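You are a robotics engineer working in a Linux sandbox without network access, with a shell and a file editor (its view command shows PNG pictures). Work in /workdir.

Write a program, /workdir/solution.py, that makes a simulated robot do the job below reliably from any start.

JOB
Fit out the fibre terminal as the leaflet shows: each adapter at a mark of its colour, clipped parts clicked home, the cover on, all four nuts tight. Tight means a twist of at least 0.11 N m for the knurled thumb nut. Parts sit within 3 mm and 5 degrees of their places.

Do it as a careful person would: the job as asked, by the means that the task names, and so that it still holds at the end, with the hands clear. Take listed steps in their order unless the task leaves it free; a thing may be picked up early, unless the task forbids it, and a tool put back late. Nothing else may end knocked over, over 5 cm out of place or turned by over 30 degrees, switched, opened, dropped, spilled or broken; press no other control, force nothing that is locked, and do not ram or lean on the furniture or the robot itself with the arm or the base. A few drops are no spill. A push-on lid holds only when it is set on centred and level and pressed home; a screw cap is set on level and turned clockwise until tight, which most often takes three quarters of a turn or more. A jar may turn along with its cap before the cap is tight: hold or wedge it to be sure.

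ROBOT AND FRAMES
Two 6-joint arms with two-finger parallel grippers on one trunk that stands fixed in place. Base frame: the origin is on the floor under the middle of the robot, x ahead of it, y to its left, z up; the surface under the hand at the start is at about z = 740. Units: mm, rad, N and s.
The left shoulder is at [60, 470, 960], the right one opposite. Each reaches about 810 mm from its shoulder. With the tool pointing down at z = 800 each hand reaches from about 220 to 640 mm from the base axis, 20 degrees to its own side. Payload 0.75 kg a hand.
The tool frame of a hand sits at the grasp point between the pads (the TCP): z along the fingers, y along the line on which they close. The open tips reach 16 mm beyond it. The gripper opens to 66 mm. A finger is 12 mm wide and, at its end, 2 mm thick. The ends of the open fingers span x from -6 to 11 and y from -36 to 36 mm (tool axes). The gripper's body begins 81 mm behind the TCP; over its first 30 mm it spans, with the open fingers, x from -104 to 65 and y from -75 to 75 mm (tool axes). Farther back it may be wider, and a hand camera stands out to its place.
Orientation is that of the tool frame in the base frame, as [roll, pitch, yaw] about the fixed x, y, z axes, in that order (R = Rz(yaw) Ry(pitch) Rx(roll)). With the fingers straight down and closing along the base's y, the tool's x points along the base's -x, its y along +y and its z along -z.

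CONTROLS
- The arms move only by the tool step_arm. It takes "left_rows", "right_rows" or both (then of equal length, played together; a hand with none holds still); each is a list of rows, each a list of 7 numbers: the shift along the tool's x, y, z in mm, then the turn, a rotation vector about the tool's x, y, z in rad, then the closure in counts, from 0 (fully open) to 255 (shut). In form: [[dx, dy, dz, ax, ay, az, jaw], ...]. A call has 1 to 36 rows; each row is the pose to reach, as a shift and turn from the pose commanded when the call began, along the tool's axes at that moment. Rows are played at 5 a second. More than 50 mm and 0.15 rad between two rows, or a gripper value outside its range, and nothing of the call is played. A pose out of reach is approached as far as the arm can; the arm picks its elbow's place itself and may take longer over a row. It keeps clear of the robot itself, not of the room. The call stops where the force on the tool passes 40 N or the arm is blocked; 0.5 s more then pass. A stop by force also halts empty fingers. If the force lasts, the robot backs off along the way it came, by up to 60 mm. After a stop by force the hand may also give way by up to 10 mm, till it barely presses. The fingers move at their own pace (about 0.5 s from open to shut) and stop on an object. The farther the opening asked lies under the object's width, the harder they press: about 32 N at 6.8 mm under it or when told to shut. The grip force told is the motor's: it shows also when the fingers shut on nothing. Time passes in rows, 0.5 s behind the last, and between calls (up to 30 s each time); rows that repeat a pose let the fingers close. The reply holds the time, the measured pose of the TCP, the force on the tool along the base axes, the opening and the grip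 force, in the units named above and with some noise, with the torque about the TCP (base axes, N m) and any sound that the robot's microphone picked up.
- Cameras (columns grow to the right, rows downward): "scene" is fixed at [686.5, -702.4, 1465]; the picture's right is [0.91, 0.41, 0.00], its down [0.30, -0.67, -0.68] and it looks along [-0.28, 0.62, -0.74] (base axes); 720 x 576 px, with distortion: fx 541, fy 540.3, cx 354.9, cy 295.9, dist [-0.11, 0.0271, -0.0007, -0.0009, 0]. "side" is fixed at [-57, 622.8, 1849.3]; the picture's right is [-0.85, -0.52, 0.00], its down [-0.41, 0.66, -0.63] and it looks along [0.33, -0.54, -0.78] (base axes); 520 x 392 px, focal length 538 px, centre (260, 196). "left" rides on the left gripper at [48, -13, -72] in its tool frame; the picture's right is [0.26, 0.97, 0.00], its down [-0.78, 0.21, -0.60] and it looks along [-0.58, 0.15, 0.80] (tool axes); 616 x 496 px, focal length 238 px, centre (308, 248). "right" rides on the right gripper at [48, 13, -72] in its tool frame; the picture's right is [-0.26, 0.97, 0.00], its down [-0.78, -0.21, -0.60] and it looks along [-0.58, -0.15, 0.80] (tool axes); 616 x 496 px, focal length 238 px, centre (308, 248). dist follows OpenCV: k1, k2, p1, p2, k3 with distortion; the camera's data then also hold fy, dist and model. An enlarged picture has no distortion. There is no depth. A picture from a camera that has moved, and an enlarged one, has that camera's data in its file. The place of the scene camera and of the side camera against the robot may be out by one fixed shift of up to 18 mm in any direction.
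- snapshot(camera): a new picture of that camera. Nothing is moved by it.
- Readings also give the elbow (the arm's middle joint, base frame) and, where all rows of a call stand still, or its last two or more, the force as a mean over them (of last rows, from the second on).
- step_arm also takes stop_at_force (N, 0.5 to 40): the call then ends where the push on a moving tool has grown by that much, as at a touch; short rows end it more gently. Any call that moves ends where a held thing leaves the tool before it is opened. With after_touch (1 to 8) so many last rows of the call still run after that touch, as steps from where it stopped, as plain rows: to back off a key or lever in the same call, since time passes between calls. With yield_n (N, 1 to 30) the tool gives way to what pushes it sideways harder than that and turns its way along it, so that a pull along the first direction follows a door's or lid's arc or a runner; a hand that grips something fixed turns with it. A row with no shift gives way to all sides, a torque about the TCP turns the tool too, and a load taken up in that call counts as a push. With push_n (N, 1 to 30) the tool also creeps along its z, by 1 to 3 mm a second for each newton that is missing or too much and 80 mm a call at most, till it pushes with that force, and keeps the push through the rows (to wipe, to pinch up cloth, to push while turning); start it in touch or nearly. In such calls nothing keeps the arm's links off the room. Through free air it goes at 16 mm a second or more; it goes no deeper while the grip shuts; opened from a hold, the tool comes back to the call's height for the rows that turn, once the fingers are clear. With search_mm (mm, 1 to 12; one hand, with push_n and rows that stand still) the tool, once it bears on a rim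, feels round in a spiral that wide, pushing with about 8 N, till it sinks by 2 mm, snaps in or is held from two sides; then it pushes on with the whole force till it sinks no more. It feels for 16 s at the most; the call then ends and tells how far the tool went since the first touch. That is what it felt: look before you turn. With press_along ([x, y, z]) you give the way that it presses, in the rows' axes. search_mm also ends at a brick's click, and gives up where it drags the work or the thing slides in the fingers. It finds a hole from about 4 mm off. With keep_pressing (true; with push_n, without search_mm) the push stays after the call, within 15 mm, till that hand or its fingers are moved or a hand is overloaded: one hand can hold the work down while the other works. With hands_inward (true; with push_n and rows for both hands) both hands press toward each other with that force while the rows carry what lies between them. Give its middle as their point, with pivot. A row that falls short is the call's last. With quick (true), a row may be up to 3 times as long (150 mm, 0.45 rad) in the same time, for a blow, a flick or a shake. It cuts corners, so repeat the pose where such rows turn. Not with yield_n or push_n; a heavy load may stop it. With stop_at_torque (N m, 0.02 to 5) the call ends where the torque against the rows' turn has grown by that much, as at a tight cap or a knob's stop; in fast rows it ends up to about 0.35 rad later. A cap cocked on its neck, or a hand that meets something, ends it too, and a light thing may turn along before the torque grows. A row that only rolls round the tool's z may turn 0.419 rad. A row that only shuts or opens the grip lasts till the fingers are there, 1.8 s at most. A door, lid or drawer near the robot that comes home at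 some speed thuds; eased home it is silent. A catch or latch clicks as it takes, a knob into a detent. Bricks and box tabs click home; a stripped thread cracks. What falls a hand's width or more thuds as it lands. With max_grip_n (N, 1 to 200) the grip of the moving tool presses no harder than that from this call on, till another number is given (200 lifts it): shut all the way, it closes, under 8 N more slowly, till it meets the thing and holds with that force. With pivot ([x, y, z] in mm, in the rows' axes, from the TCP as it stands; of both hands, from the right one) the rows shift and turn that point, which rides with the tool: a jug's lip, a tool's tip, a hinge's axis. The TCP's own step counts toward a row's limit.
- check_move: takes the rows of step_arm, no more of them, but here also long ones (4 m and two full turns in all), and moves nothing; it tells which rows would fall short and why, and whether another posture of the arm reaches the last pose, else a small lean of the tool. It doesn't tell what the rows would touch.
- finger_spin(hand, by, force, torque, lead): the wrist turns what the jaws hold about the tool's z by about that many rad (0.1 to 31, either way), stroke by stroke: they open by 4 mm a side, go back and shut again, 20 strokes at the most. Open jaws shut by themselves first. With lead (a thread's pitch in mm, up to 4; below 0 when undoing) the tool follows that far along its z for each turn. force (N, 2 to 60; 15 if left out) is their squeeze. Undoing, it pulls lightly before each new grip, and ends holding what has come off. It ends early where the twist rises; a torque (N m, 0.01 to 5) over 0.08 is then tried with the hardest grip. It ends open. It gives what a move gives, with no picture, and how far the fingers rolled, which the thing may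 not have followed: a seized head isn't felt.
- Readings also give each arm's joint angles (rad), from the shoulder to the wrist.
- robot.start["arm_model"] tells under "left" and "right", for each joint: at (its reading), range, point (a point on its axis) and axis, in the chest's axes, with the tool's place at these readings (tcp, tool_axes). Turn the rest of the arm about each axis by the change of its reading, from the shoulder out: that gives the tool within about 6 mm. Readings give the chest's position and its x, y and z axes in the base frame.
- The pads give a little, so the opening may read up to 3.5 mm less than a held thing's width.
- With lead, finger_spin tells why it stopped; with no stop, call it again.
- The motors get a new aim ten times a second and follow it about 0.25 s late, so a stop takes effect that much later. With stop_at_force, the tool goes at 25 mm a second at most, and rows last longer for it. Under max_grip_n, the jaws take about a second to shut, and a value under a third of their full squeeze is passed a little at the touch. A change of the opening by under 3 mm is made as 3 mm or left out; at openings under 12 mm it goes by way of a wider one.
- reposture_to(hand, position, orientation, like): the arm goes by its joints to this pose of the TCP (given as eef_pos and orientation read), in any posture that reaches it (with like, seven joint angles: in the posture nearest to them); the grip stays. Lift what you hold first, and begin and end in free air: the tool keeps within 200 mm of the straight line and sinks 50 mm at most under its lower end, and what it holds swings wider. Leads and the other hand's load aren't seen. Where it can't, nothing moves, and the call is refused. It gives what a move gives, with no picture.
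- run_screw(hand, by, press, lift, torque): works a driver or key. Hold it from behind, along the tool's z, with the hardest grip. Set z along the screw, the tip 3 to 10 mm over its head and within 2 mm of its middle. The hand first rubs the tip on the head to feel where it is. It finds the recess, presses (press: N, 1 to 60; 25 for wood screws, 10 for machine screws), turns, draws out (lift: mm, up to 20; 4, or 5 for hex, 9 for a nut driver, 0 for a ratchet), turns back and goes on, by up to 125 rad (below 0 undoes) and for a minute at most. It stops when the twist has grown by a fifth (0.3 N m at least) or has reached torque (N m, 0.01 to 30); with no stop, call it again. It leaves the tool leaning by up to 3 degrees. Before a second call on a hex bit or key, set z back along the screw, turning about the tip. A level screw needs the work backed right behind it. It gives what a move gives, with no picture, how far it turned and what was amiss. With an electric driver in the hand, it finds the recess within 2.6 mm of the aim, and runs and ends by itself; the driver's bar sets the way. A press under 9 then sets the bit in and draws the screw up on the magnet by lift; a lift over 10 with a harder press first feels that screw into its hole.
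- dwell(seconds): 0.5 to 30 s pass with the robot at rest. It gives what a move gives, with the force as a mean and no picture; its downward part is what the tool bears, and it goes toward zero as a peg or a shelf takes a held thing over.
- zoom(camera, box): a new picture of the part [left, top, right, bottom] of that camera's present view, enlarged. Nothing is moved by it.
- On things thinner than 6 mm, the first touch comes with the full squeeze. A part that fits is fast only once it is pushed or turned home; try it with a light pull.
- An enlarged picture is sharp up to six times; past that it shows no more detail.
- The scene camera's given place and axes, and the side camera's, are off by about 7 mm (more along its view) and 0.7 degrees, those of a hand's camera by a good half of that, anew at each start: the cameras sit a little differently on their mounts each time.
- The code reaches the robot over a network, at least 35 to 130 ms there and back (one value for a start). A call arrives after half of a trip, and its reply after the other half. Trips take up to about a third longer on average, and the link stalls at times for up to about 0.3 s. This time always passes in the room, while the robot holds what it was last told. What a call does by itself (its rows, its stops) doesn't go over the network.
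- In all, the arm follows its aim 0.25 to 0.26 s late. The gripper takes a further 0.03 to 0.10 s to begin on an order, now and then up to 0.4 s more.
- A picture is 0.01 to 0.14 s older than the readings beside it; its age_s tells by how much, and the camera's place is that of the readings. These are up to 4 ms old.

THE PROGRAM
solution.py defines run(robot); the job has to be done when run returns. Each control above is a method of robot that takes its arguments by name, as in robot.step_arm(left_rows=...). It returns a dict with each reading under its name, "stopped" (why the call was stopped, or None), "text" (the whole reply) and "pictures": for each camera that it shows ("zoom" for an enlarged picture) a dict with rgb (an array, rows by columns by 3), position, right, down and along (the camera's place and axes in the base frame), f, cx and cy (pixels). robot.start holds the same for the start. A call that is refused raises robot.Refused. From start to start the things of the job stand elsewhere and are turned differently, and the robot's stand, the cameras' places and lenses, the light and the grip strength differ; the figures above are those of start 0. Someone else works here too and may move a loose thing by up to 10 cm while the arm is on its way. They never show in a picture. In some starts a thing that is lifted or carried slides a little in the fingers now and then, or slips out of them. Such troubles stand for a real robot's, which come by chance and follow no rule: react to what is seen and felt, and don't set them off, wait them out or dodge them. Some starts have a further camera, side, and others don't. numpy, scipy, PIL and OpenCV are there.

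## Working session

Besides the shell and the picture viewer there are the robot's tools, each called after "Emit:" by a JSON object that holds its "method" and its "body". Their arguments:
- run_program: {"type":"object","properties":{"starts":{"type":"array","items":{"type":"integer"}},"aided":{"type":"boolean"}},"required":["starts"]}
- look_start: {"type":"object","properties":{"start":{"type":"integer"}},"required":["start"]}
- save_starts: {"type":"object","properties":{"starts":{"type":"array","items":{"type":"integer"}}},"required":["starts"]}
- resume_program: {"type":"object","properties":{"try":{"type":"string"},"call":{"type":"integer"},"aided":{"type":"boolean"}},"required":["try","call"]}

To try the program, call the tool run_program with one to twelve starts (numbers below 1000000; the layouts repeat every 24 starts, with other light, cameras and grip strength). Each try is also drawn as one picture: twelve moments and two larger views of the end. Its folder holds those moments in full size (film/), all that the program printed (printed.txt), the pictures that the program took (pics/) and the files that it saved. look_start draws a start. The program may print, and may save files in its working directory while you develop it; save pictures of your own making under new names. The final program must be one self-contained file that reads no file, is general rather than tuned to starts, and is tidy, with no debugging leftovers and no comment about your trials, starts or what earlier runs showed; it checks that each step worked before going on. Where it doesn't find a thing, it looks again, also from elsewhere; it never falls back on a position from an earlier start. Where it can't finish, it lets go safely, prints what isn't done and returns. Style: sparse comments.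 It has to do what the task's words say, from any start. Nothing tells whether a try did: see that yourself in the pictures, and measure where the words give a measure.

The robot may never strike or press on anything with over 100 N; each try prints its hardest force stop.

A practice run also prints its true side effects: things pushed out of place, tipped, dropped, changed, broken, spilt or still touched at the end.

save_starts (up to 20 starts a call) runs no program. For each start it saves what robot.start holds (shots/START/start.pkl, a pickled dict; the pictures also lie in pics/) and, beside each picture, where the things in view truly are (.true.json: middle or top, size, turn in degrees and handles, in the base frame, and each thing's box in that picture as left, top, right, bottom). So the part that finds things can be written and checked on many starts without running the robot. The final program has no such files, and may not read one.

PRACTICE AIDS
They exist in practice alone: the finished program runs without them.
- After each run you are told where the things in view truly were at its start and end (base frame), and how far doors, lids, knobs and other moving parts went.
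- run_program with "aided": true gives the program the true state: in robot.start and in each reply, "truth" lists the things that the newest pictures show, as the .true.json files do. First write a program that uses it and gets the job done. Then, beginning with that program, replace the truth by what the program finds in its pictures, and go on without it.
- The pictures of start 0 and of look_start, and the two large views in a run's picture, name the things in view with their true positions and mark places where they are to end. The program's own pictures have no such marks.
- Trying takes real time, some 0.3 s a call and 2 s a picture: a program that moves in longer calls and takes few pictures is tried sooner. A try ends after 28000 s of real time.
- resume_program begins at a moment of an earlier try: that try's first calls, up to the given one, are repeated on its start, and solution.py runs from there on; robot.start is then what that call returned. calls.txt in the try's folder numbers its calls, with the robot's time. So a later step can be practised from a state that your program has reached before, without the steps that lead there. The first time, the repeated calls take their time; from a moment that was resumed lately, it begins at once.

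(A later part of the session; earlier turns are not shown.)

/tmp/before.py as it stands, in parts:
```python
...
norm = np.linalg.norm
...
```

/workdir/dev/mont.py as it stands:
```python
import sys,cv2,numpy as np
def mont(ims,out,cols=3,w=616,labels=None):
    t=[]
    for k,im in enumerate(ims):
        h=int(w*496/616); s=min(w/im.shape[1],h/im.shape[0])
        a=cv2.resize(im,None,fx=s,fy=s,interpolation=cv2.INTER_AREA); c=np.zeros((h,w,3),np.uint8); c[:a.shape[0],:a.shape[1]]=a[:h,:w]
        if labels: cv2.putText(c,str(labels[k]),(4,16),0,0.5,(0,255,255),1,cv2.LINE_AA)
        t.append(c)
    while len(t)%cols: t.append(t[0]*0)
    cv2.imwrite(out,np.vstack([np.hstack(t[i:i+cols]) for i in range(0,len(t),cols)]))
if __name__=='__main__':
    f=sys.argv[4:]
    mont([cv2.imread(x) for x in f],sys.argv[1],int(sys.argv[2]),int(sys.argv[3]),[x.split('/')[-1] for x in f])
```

View /workdir/runs/052_start20/film.png

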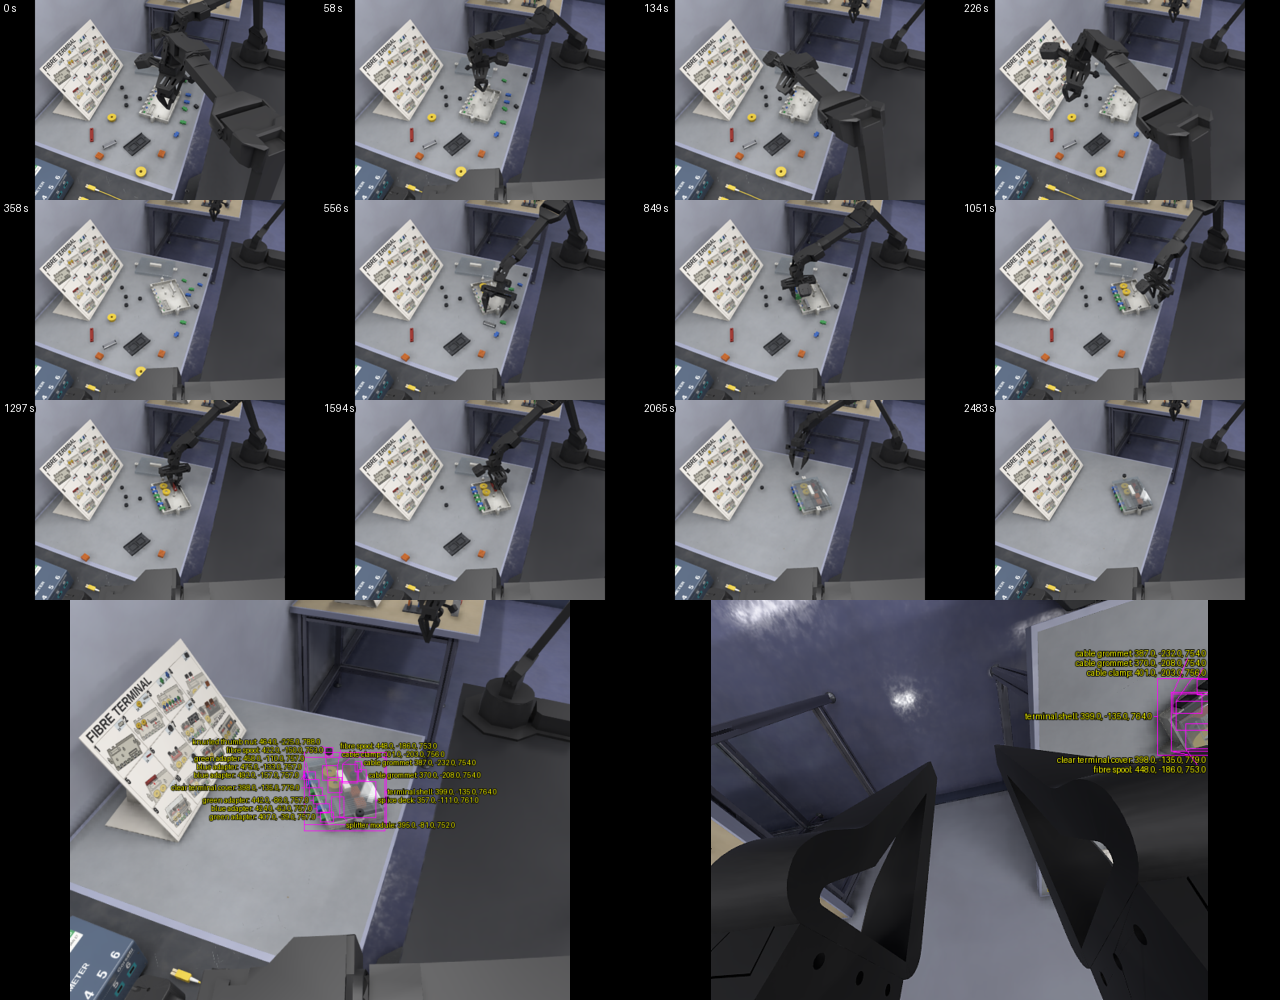

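```bash
cd /workdir/dev; cat > chk.py <<'E'
import sys,glob,cv2,numpy as np,os
from mont import mont
def pics(d): return sorted((f for f in glob.glob(d+'/pics/*.png') if 'zoom' not in f and 'scene' not in f and 'side' not in f),key=lambda f:int(os.path.basename(f).split('_')[0]))
def score(f):
    im=cv2.imread(f); h=cv2.cvtColor(cv2.GaussianBlur(im,(0,0),1),cv2.COLOR_BGR2HSV); H,S,V=[h[...,k].astype(int) for k in range(3)]
    ok=(S>110)&(V>60)
    m=[ok&(H>100)&(H<120),ok&(H>50)&(H<85),ok&(H>7)&(H<17),ok&(H>20)&(H<32)]
    return min(x.sum() for x in m),m,im
ims=[];lab=[]
for d in sorted(glob.glob('/workdir/runs/%s_start*'%sys.argv[1]),key=lambda d:int(d.split('start')[1])):
    fs=pics(d); fs=fs[int(0.6*len(fs)):]
    sc=[score(f)[0] for f in fs]; good=[k for k,s in enumerate(sc) if s>0.45*max(sc)]
    f=fs[good[-1]]; _,m,im=score(f)
    ys,xs=np.nonzero(cv2.morphologyEx((m[1]|m[2]|m[3]).astype(np.uint8),cv2.MORPH_OPEN,np.ones((3,3))))
    x0,x1,y0,y1=max(xs.min()-45,0),xs.max()+45,max(ys.min()-45,0),ys.max()+45
    ims.append(im[y0:y1,x0:x1]); lab.append(d.split('_')[-1]+' '+os.path.basename(f))
mont(ims,'/tmp/chk.png',4,470,lab)
E
python3 chk.py 052
```

```text
(no output)
```

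View /tmp/chk.png

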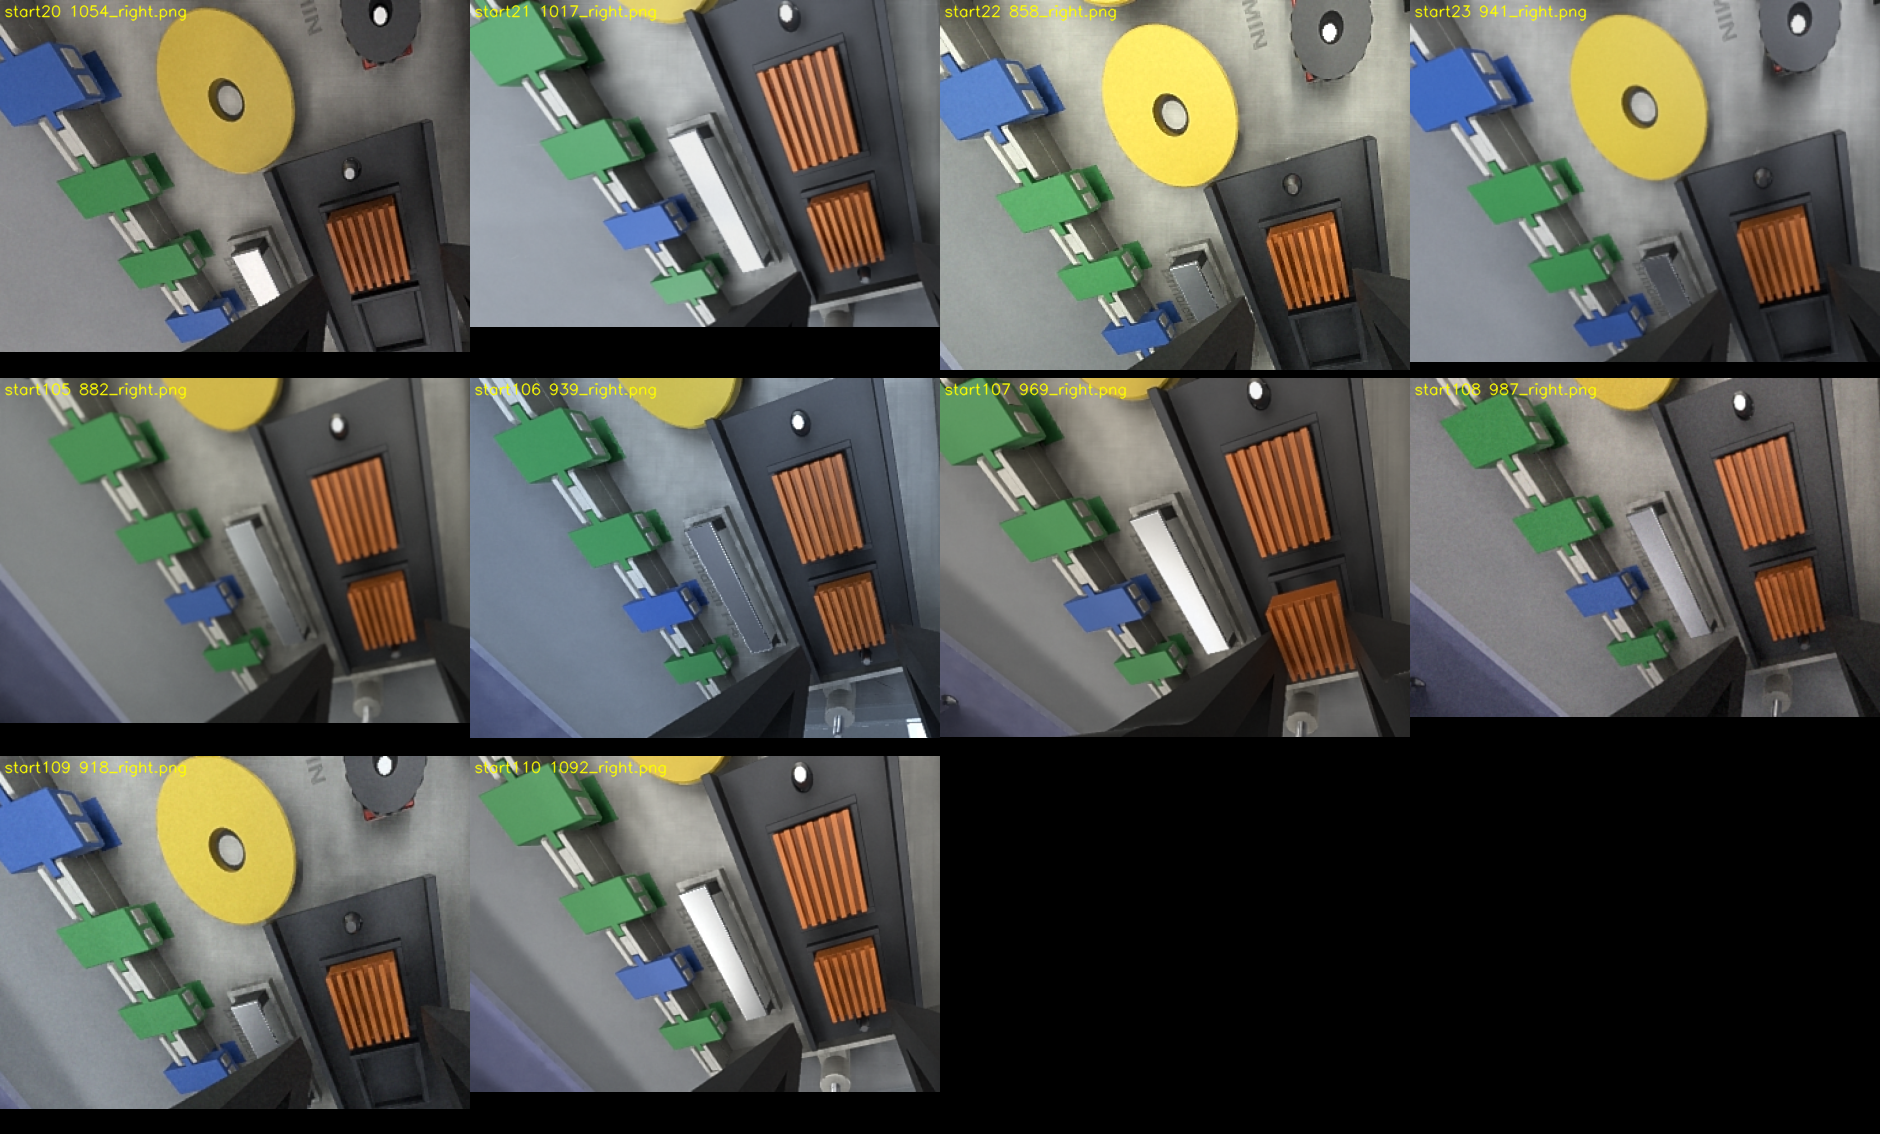

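```bash
cd /workdir/dev; cat > chk2.py <<'E'
import sys,glob,cv2,numpy as np,os
from mont import mont
def num(f): return int(os.path.basename(f).split('_')[0])
def pics(d): return sorted((f for f in glob.glob(d+'/pics/*.png') if 'zoom' not in f and 'scene' not in f and 'side' not in f),key=num)
ims=[];lab=[]
for s,after in ((20,1054),(22,858),(23,941),(107,969),(109,918)):
    d='/workdir/runs/052_start%d'%s
    fs=[f for f in pics(d) if num(f)>after]
    def orange(f):
        h=cv2.cvtColor(cv2.imread(f),cv2.COLOR_BGR2HSV).astype(int); return ((h[...,0]>5)&(h[...,0]<17)&(h[...,1]>110)&(h[...,2]>60)).sum()
    k=[i for i,f in enumerate(fs[:8]) if orange(f)>1500]
    f=fs[k[-1]]; ims.append(cv2.imread(f)[:300,100:480]); lab.append('%d %s'%(s,os.path.basename(f)))
for d in sorted(glob.glob('/workdir/runs/052_start*'),key=lambda d:int(d.split('start')[1])):
    f=pics(d)[-1]; ims.append(cv2.imread(f)); lab.append(d.split('_')[-1]+' '+os.path.basename(f))
mont(ims,'/tmp/chk.png',5,380,lab)
ims=[];lab=[]
for d in sorted(glob.glob('/workdir/runs/052_start*'),key=lambda d:int(d.split('start')[1])):
    ims.append(cv2.imread(sorted(glob.glob(d+'/film/*.png'))[-1])); lab.append(d.split('_')[-1])
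mont(ims,'/tmp/chk3.png',4,480,lab)
E
python3 chk2.py
```

```text
(no output)
```

View /tmp/chk.png

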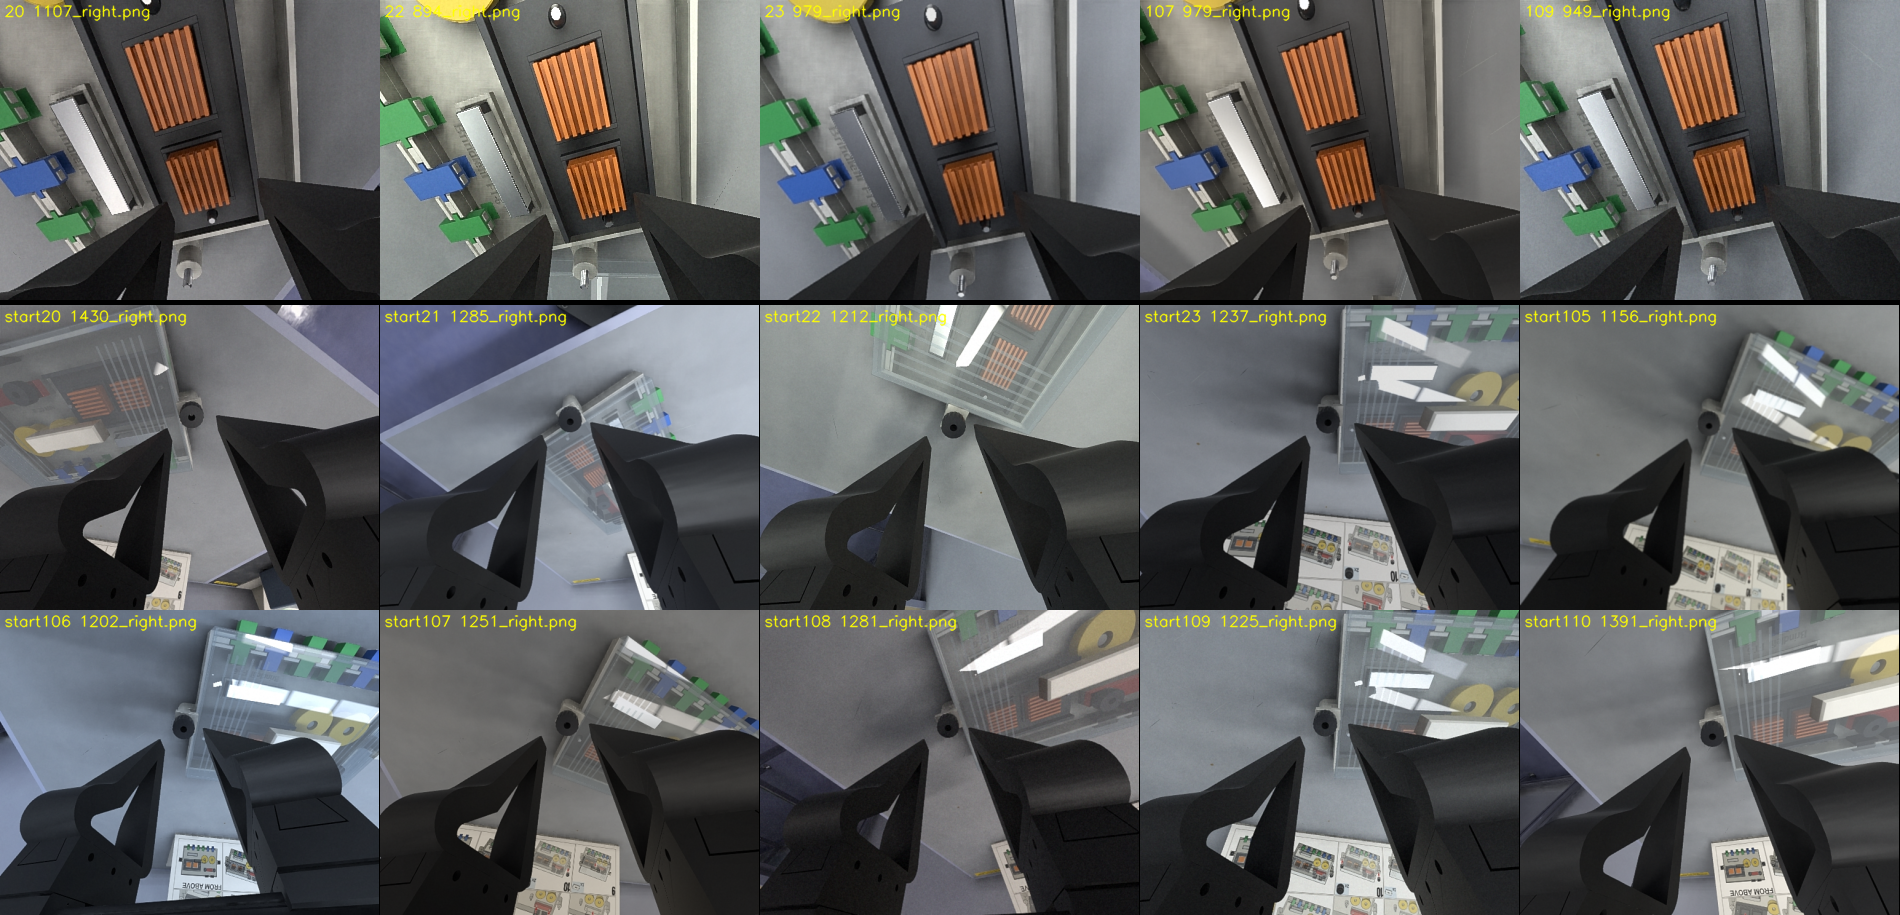

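View /tmp/chk3.png

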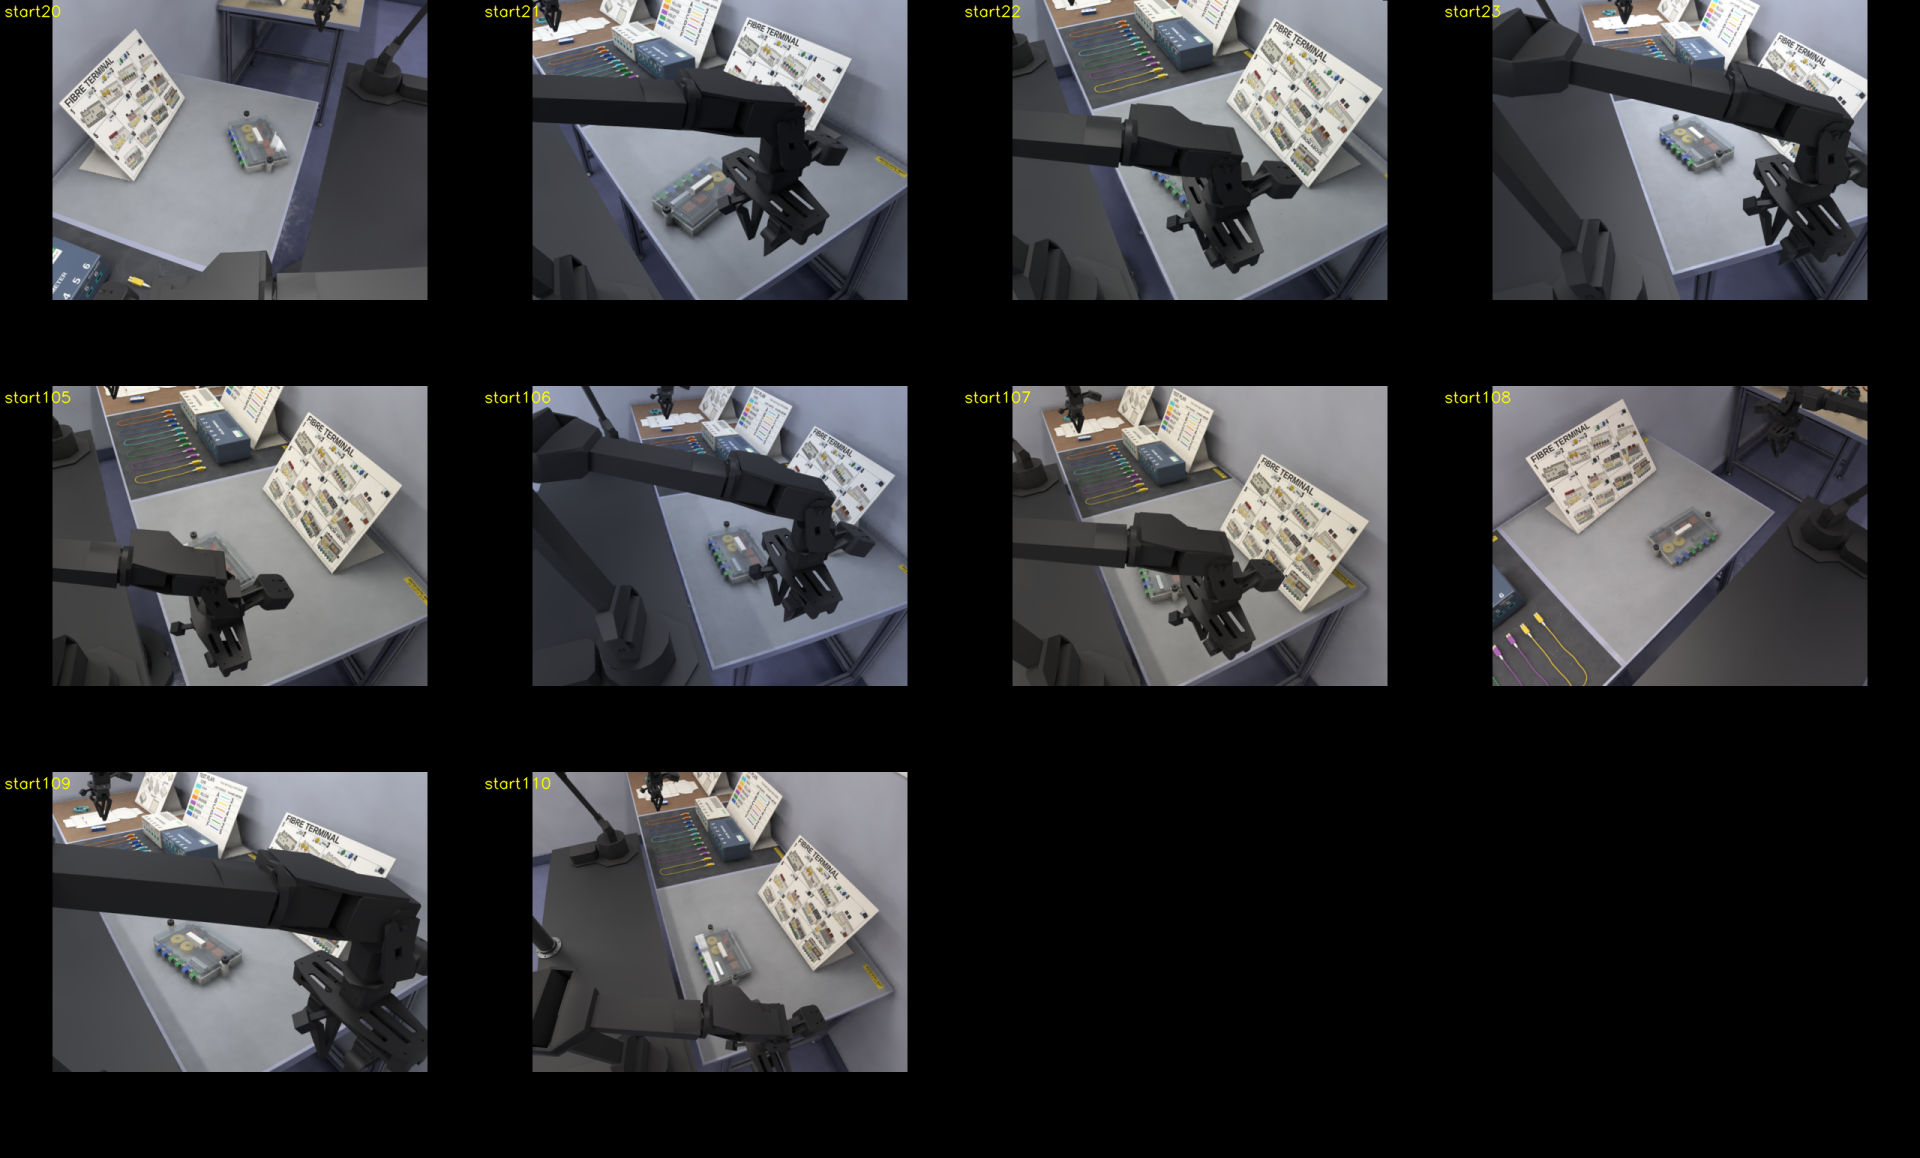

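```bash
cd /workdir/dev; cat > meas.py <<'E'
import numpy as np,sys
S={'clamp':[(-57,38,756)],'deck':[(44,20,761)],'cover':[(0,0,779)],'B':[(29*(k-2.5),-63.5,757) for k in (0,1,4)],'G':[(29*(k-2.5),-63.5,757) for k in (2,3,5)],
'gr':[(-72,66.5,754),(-42,66.5,754)],'sp':[(-70,-10,753),(-26,-10,753)],'spl':[(46,-29,752)],'nut':[(-83,38,767),(-31,38,767),(-111,0,788),(111,0,788)]}
order='clamp deck cover B B G G B G gr gr sp sp spl nut'.split()
for line in open(sys.argv[1]):
    name,rest=line.split(':'); v=np.array([[float(x) for x in p.split()] for p in rest.split(';')])
    best=None
    for da in np.arange(-.5,.51,.1):
        a=np.radians(v[0,3]+da); R=np.array([[np.cos(a),np.sin(a)],[-np.sin(a),np.cos(a)]])
        e=[min(np.linalg.norm(np.r_[R@(p[:2]-v[0,:2]),p[2]]-s) for s in S[k]) for k,p in zip(order,v[1:])]
        if best is None or sum(e)<sum(best): best=e
    t=[abs((p[3]-v[0,3]+90)%180-90) for k,p in zip(order,v[1:]) if k not in('sp','nut')]
    print(name,'worst %.1f mm (%s), %.0f deg'%(max(best),order[int(np.argmax(best))],max(t)))
E
cat > /tmp/e052.txt <<'E'
20:399 -135 764 126;401 -203 756 127;357 -111 761 -54;398 -135 779 -54;424 -63 757 125;492 -157 757 126;407 -39 757 -54;442 -86 757 -54;475 -133 757 -54;458 -110 757 -54;370 -208 754 127;387 -232 754 125;422 -150 753 0;448 -186 753 0;395 -81 752 126;464 -225 788 0
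21:403 -217 764 -166;467 -240 756 14;365 -246 761 14;404 -217 779 14;346 -165 757 13;459 -138 757 -166;374 -158 757 -166;402 -152 757 -166;430 -145 757 -166;318 -172 757 14;489 -264 754 13;460 -271 754 -167;469 -190 753 0;426 -201 753 0;352 -199 752 -166;295 -243 788 0
22:419 -203 764 -76;441 -138 756 -76;449 -240 761 104;420 -203 779 104;369 -261 757 105;340 -149 757 -75;354 -205 757 104;361 -233 757 -76;347 -177 757 104;376 -289 757 -76;466 -117 754 103;473 -146 754 -76;403 -180 753 0;392 -138 753 0;403 -255 752 -76;447 -311 788 0
23:393 9 764 -75;414 74 756 -75;424 -28 761 105;394 10 779 -75;321 34 757 106;313 62 757 106;336 -22 757 -75;328 6 757 105;343 -50 757 106;351 -78 757 -75;438 96 754 -74;446 67 754 105;365 74 753 0;377 31 753 0;377 -43 752 105;422 49 767 0
105:411 -184 764 -80;438 -121 756 100;439 -224 761 -80;412 -183 779 100;357 -238 757 100;336 -124 757 -80;362 -267 757 -80;352 -210 757 100;342 -153 757 -80;346 -181 757 -80;469 -131 754 -81;464 -102 754 -81;389 -117 753 0;397 -160 753 0;391 -235 752 100;434 -96 767 0
106:384 -165 764 -88;420 -107 756 91;405 -209 761 -88;384 -165 779 92;319 -124 757 92;322 -211 757 -88;323 -240 757 -88;320 -153 757 -88;318 -95 757 91;321 -182 757 -88;449 -121 754 90;448 -91 754 90;372 -95 753 0;373 -139 753 0;356 -212 752 -88;380 -54 788 0
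107:374 -142 764 -98;420 -92 756 80;388 -188 761 81;374 -142 779 -99;305 -176 757 -99;322 -61 757 -98;301 -205 757 82;314 -118 757 82;318 -90 757 -99;309 -147 757 -98;450 -81 754 -99;446 -110 754 -100;368 -115 753 0;375 -71 753 0;339 -183 752 -98;391 -32 788 0
108:417 -211 764 -99;463 -160 756 -99;429 -258 761 -99;416 -212 779 81;347 -244 757 81;360 -158 757 -99;356 -187 757 81;352 -216 757 81;365 -130 757 -99;343 -273 757 -99;493 -150 754 -101;489 -180 754 80;411 -184 753 0;417 -140 753 0;381 -252 752 81;434 -101 788 0
109:372 -7 764 -77;397 57 756 102;402 -45 761 -77;373 -6 779 103;301 21 757 -77;294 49 757 103;308 -7 757 -77;327 -92 757 104;320 -64 757 104;314 -35 757 -76;427 49 754 -75;421 78 754 -75;347 59 753 0;357 16 753 0;355 -58 752 -77;347 101 788 0
110:364 -163 764 -86;398 -104 756 -86;387 -205 761 -85;365 -163 779 94;304 -211 757 -86;296 -95 757 -86;300 -153 757 -86;307 -240 757 -85;298 -124 757 94;302 -182 757 -86;425 -86 754 -87;427 -116 754 -86;353 -138 753 0;349 -94 753 0;339 -211 752 95;400 -129 767 0
E
python3 meas.py /tmp/e052.txt; cd ../runs; awk '{print $4,$5,$6,$7,$8,$9}' 052_start109/calls.txt | sort | uniq -c; grep -n reposture 052_start109/calls.txt | tr '\n' ';'; echo; grep -n reposture 052_start110/calls.txt | tr '\n' ';'; echo; cat 052_start110/printed.txt; ls 052_start110/pics | grep png | sort -n | tail -130 | tr '\n' ' '
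```

```text
20 worst 1.1 mm (B), 1 deg
21 worst 1.0 mm (cover), 1 deg
22 worst 1.0 mm (cover), 1 deg
23 worst 1.4 mm (cover), 1 deg
105 worst 1.4 mm (cover), 1 deg
106 worst 0.9 mm (deck), 2 deg
107 worst 0.9 mm (deck), 2 deg
108 worst 1.4 mm (cover), 2 deg
109 worst 1.4 mm (cover), 2 deg
110 worst 1.0 mm (G), 1 deg
      3 reposture_to     
     72 snapshot     
    962 step_arm     
    122 zoom     
1:1 1.2 s reposture_to;3:3 6.2 s reposture_to;195:195 456.3 s reposture_to;
1:1 1.2 s reposture_to;3:3 6.9 s reposture_to;
Trying again: the splitter does not click, so it is upside down
Trying again: the nut is not on its stud
Trying again: the nut is not where it should be
The terminal is fitted out.
495_right.png 496_zoom.png 510_right.png 514_zoom.png 529_zoom.png 532_zoom.png 546_zoom.png 549_zoom.png 564_zoom.png 577_zoom.png 584_right.png 585_zoom.png 599_right.png 602_zoom.png 614_zoom.png 628_zoom.png 634_right.png 635_zoom.png 643_right.png 644_zoom.png 655_right.png 659_zoom.png 670_zoom.png 677_right.png 678_zoom.png 690_right.png 691_zoom.png 694_zoom.png 703_right.png 704_zoom.png 716_zoom.png 726_zoom.png 736_zoom.png 746_zoom.png 757_zoom.png 766_zoom.png 775_zoom.png 783_zoom.png 800_right.png 801_zoom.png 804_zoom.png 812_right.png 813_zoom.png 827_zoom.png 830_right.png 831_zoom.png 833_right.png 834_zoom.png 837_right.png 838_zoom.png 840_zoom.png 841_zoom.png 843_zoom.png 845_zoom.png 851_right.png 858_zoom.png 866_right.png 867_zoom.png 876_right.png 877_zoom.png 886_right.png 887_zoom.png 900_zoom.png 913_zoom.png 925_zoom.png 935_zoom.png 944_zoom.png 953_zoom.png 965_zoom.png 971_zoom.png 989_right.png 990_zoom.png 994_zoom.png 1005_zoom.png 1012_right.png 1013_zoom.png 1023_right.png 1024_zoom.png 1028_zoom.png 1041_zoom.png 1046_right.png 1047_zoom.png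 1055_right.png 1059_zoom.png 1074_zoom.png 1079_right.png 1080_zoom.png 1092_right.png 1094_zoom.png 1100_right.png 1101_zoom.png 1114_right.png 1115_zoom.png 1117_right.png 1118_zoom.png 1120_zoom.png 1132_zoom.png 1138_right.png 1139_zoom.png 1148_right.png 1149_zoom.png 1158_right.png 1159_zoom.png 1166_right.png 1167_zoom.png 1182_zoom.png 1194_zoom.png 1203_zoom.png 1214_zoom.png 1225_zoom.png 1235_zoom.png 1244_zoom.png 1265_right.png 1266_zoom.png 1268_zoom.png 1279_zoom.png 1285_right.png 1286_zoom.png 1295_right.png 1296_zoom.png 1310_zoom.png 1321_zoom.png 1330_zoom.png 1339_zoom.png 1349_zoom.png 1358_zoom.png 1367_zoom.png 1375_zoom.png 1391_right.png 1392_zoom.png 
```

```bash
cd /workdir/runs; P=052_start110/pics; Q=052_start109/pics; ls $Q | grep png | sort -n | awk -F_ '$1>215 && $1<300' | tr '\n' ' '; sed -n '180,200p' 052_start109/calls.txt | tr '\n' ';'; python3 ../dev/mont.py /tmp/chk.png 5 380 $P/804_zoom.png $P/812_right.png $P/813_zoom.png $P/827_zoom.png $P/830_right.png $P/834_zoom.png $P/837_right.png $P/841_zoom.png $P/858_zoom.png $P/989_right.png 052_start23/pics/979_right.png 052_start22/pics/89*_right.png $(ls $Q/*.png | awk -F/ '{split($3,a,"_"); if (a[1]>245 && a[1]<272) print}' | head -3)
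```

```text
222_right.png 223_zoom.png 237_right.png 240_zoom.png 247_right.png 248_zoom.png 260_right.png 264_zoom.png 271_left.png 272_zoom.png 281_left.png 282_zoom.png 292_left.png 295_zoom.png 180 430.2 s step_arm;181 432.0 s step_arm;182 433.4 s step_arm;183 439.7 s step_arm;184 439.8 s snapshot;185 440.0 s zoom;186 442.4 s step_arm;187 444.4 s step_arm;188 446.4 s step_arm;189 448.0 s step_arm;190 449.0 s step_arm;191 452.6 s step_arm;192 453.6 s step_arm;193 454.6 s step_arm;194 455.5 s step_arm;195 456.3 s reposture_to;196 457.5 s step_arm;197 459.1 s step_arm;198 459.2 s snapshot;199 460.8 s step_arm;200 463.9 s step_arm;
```

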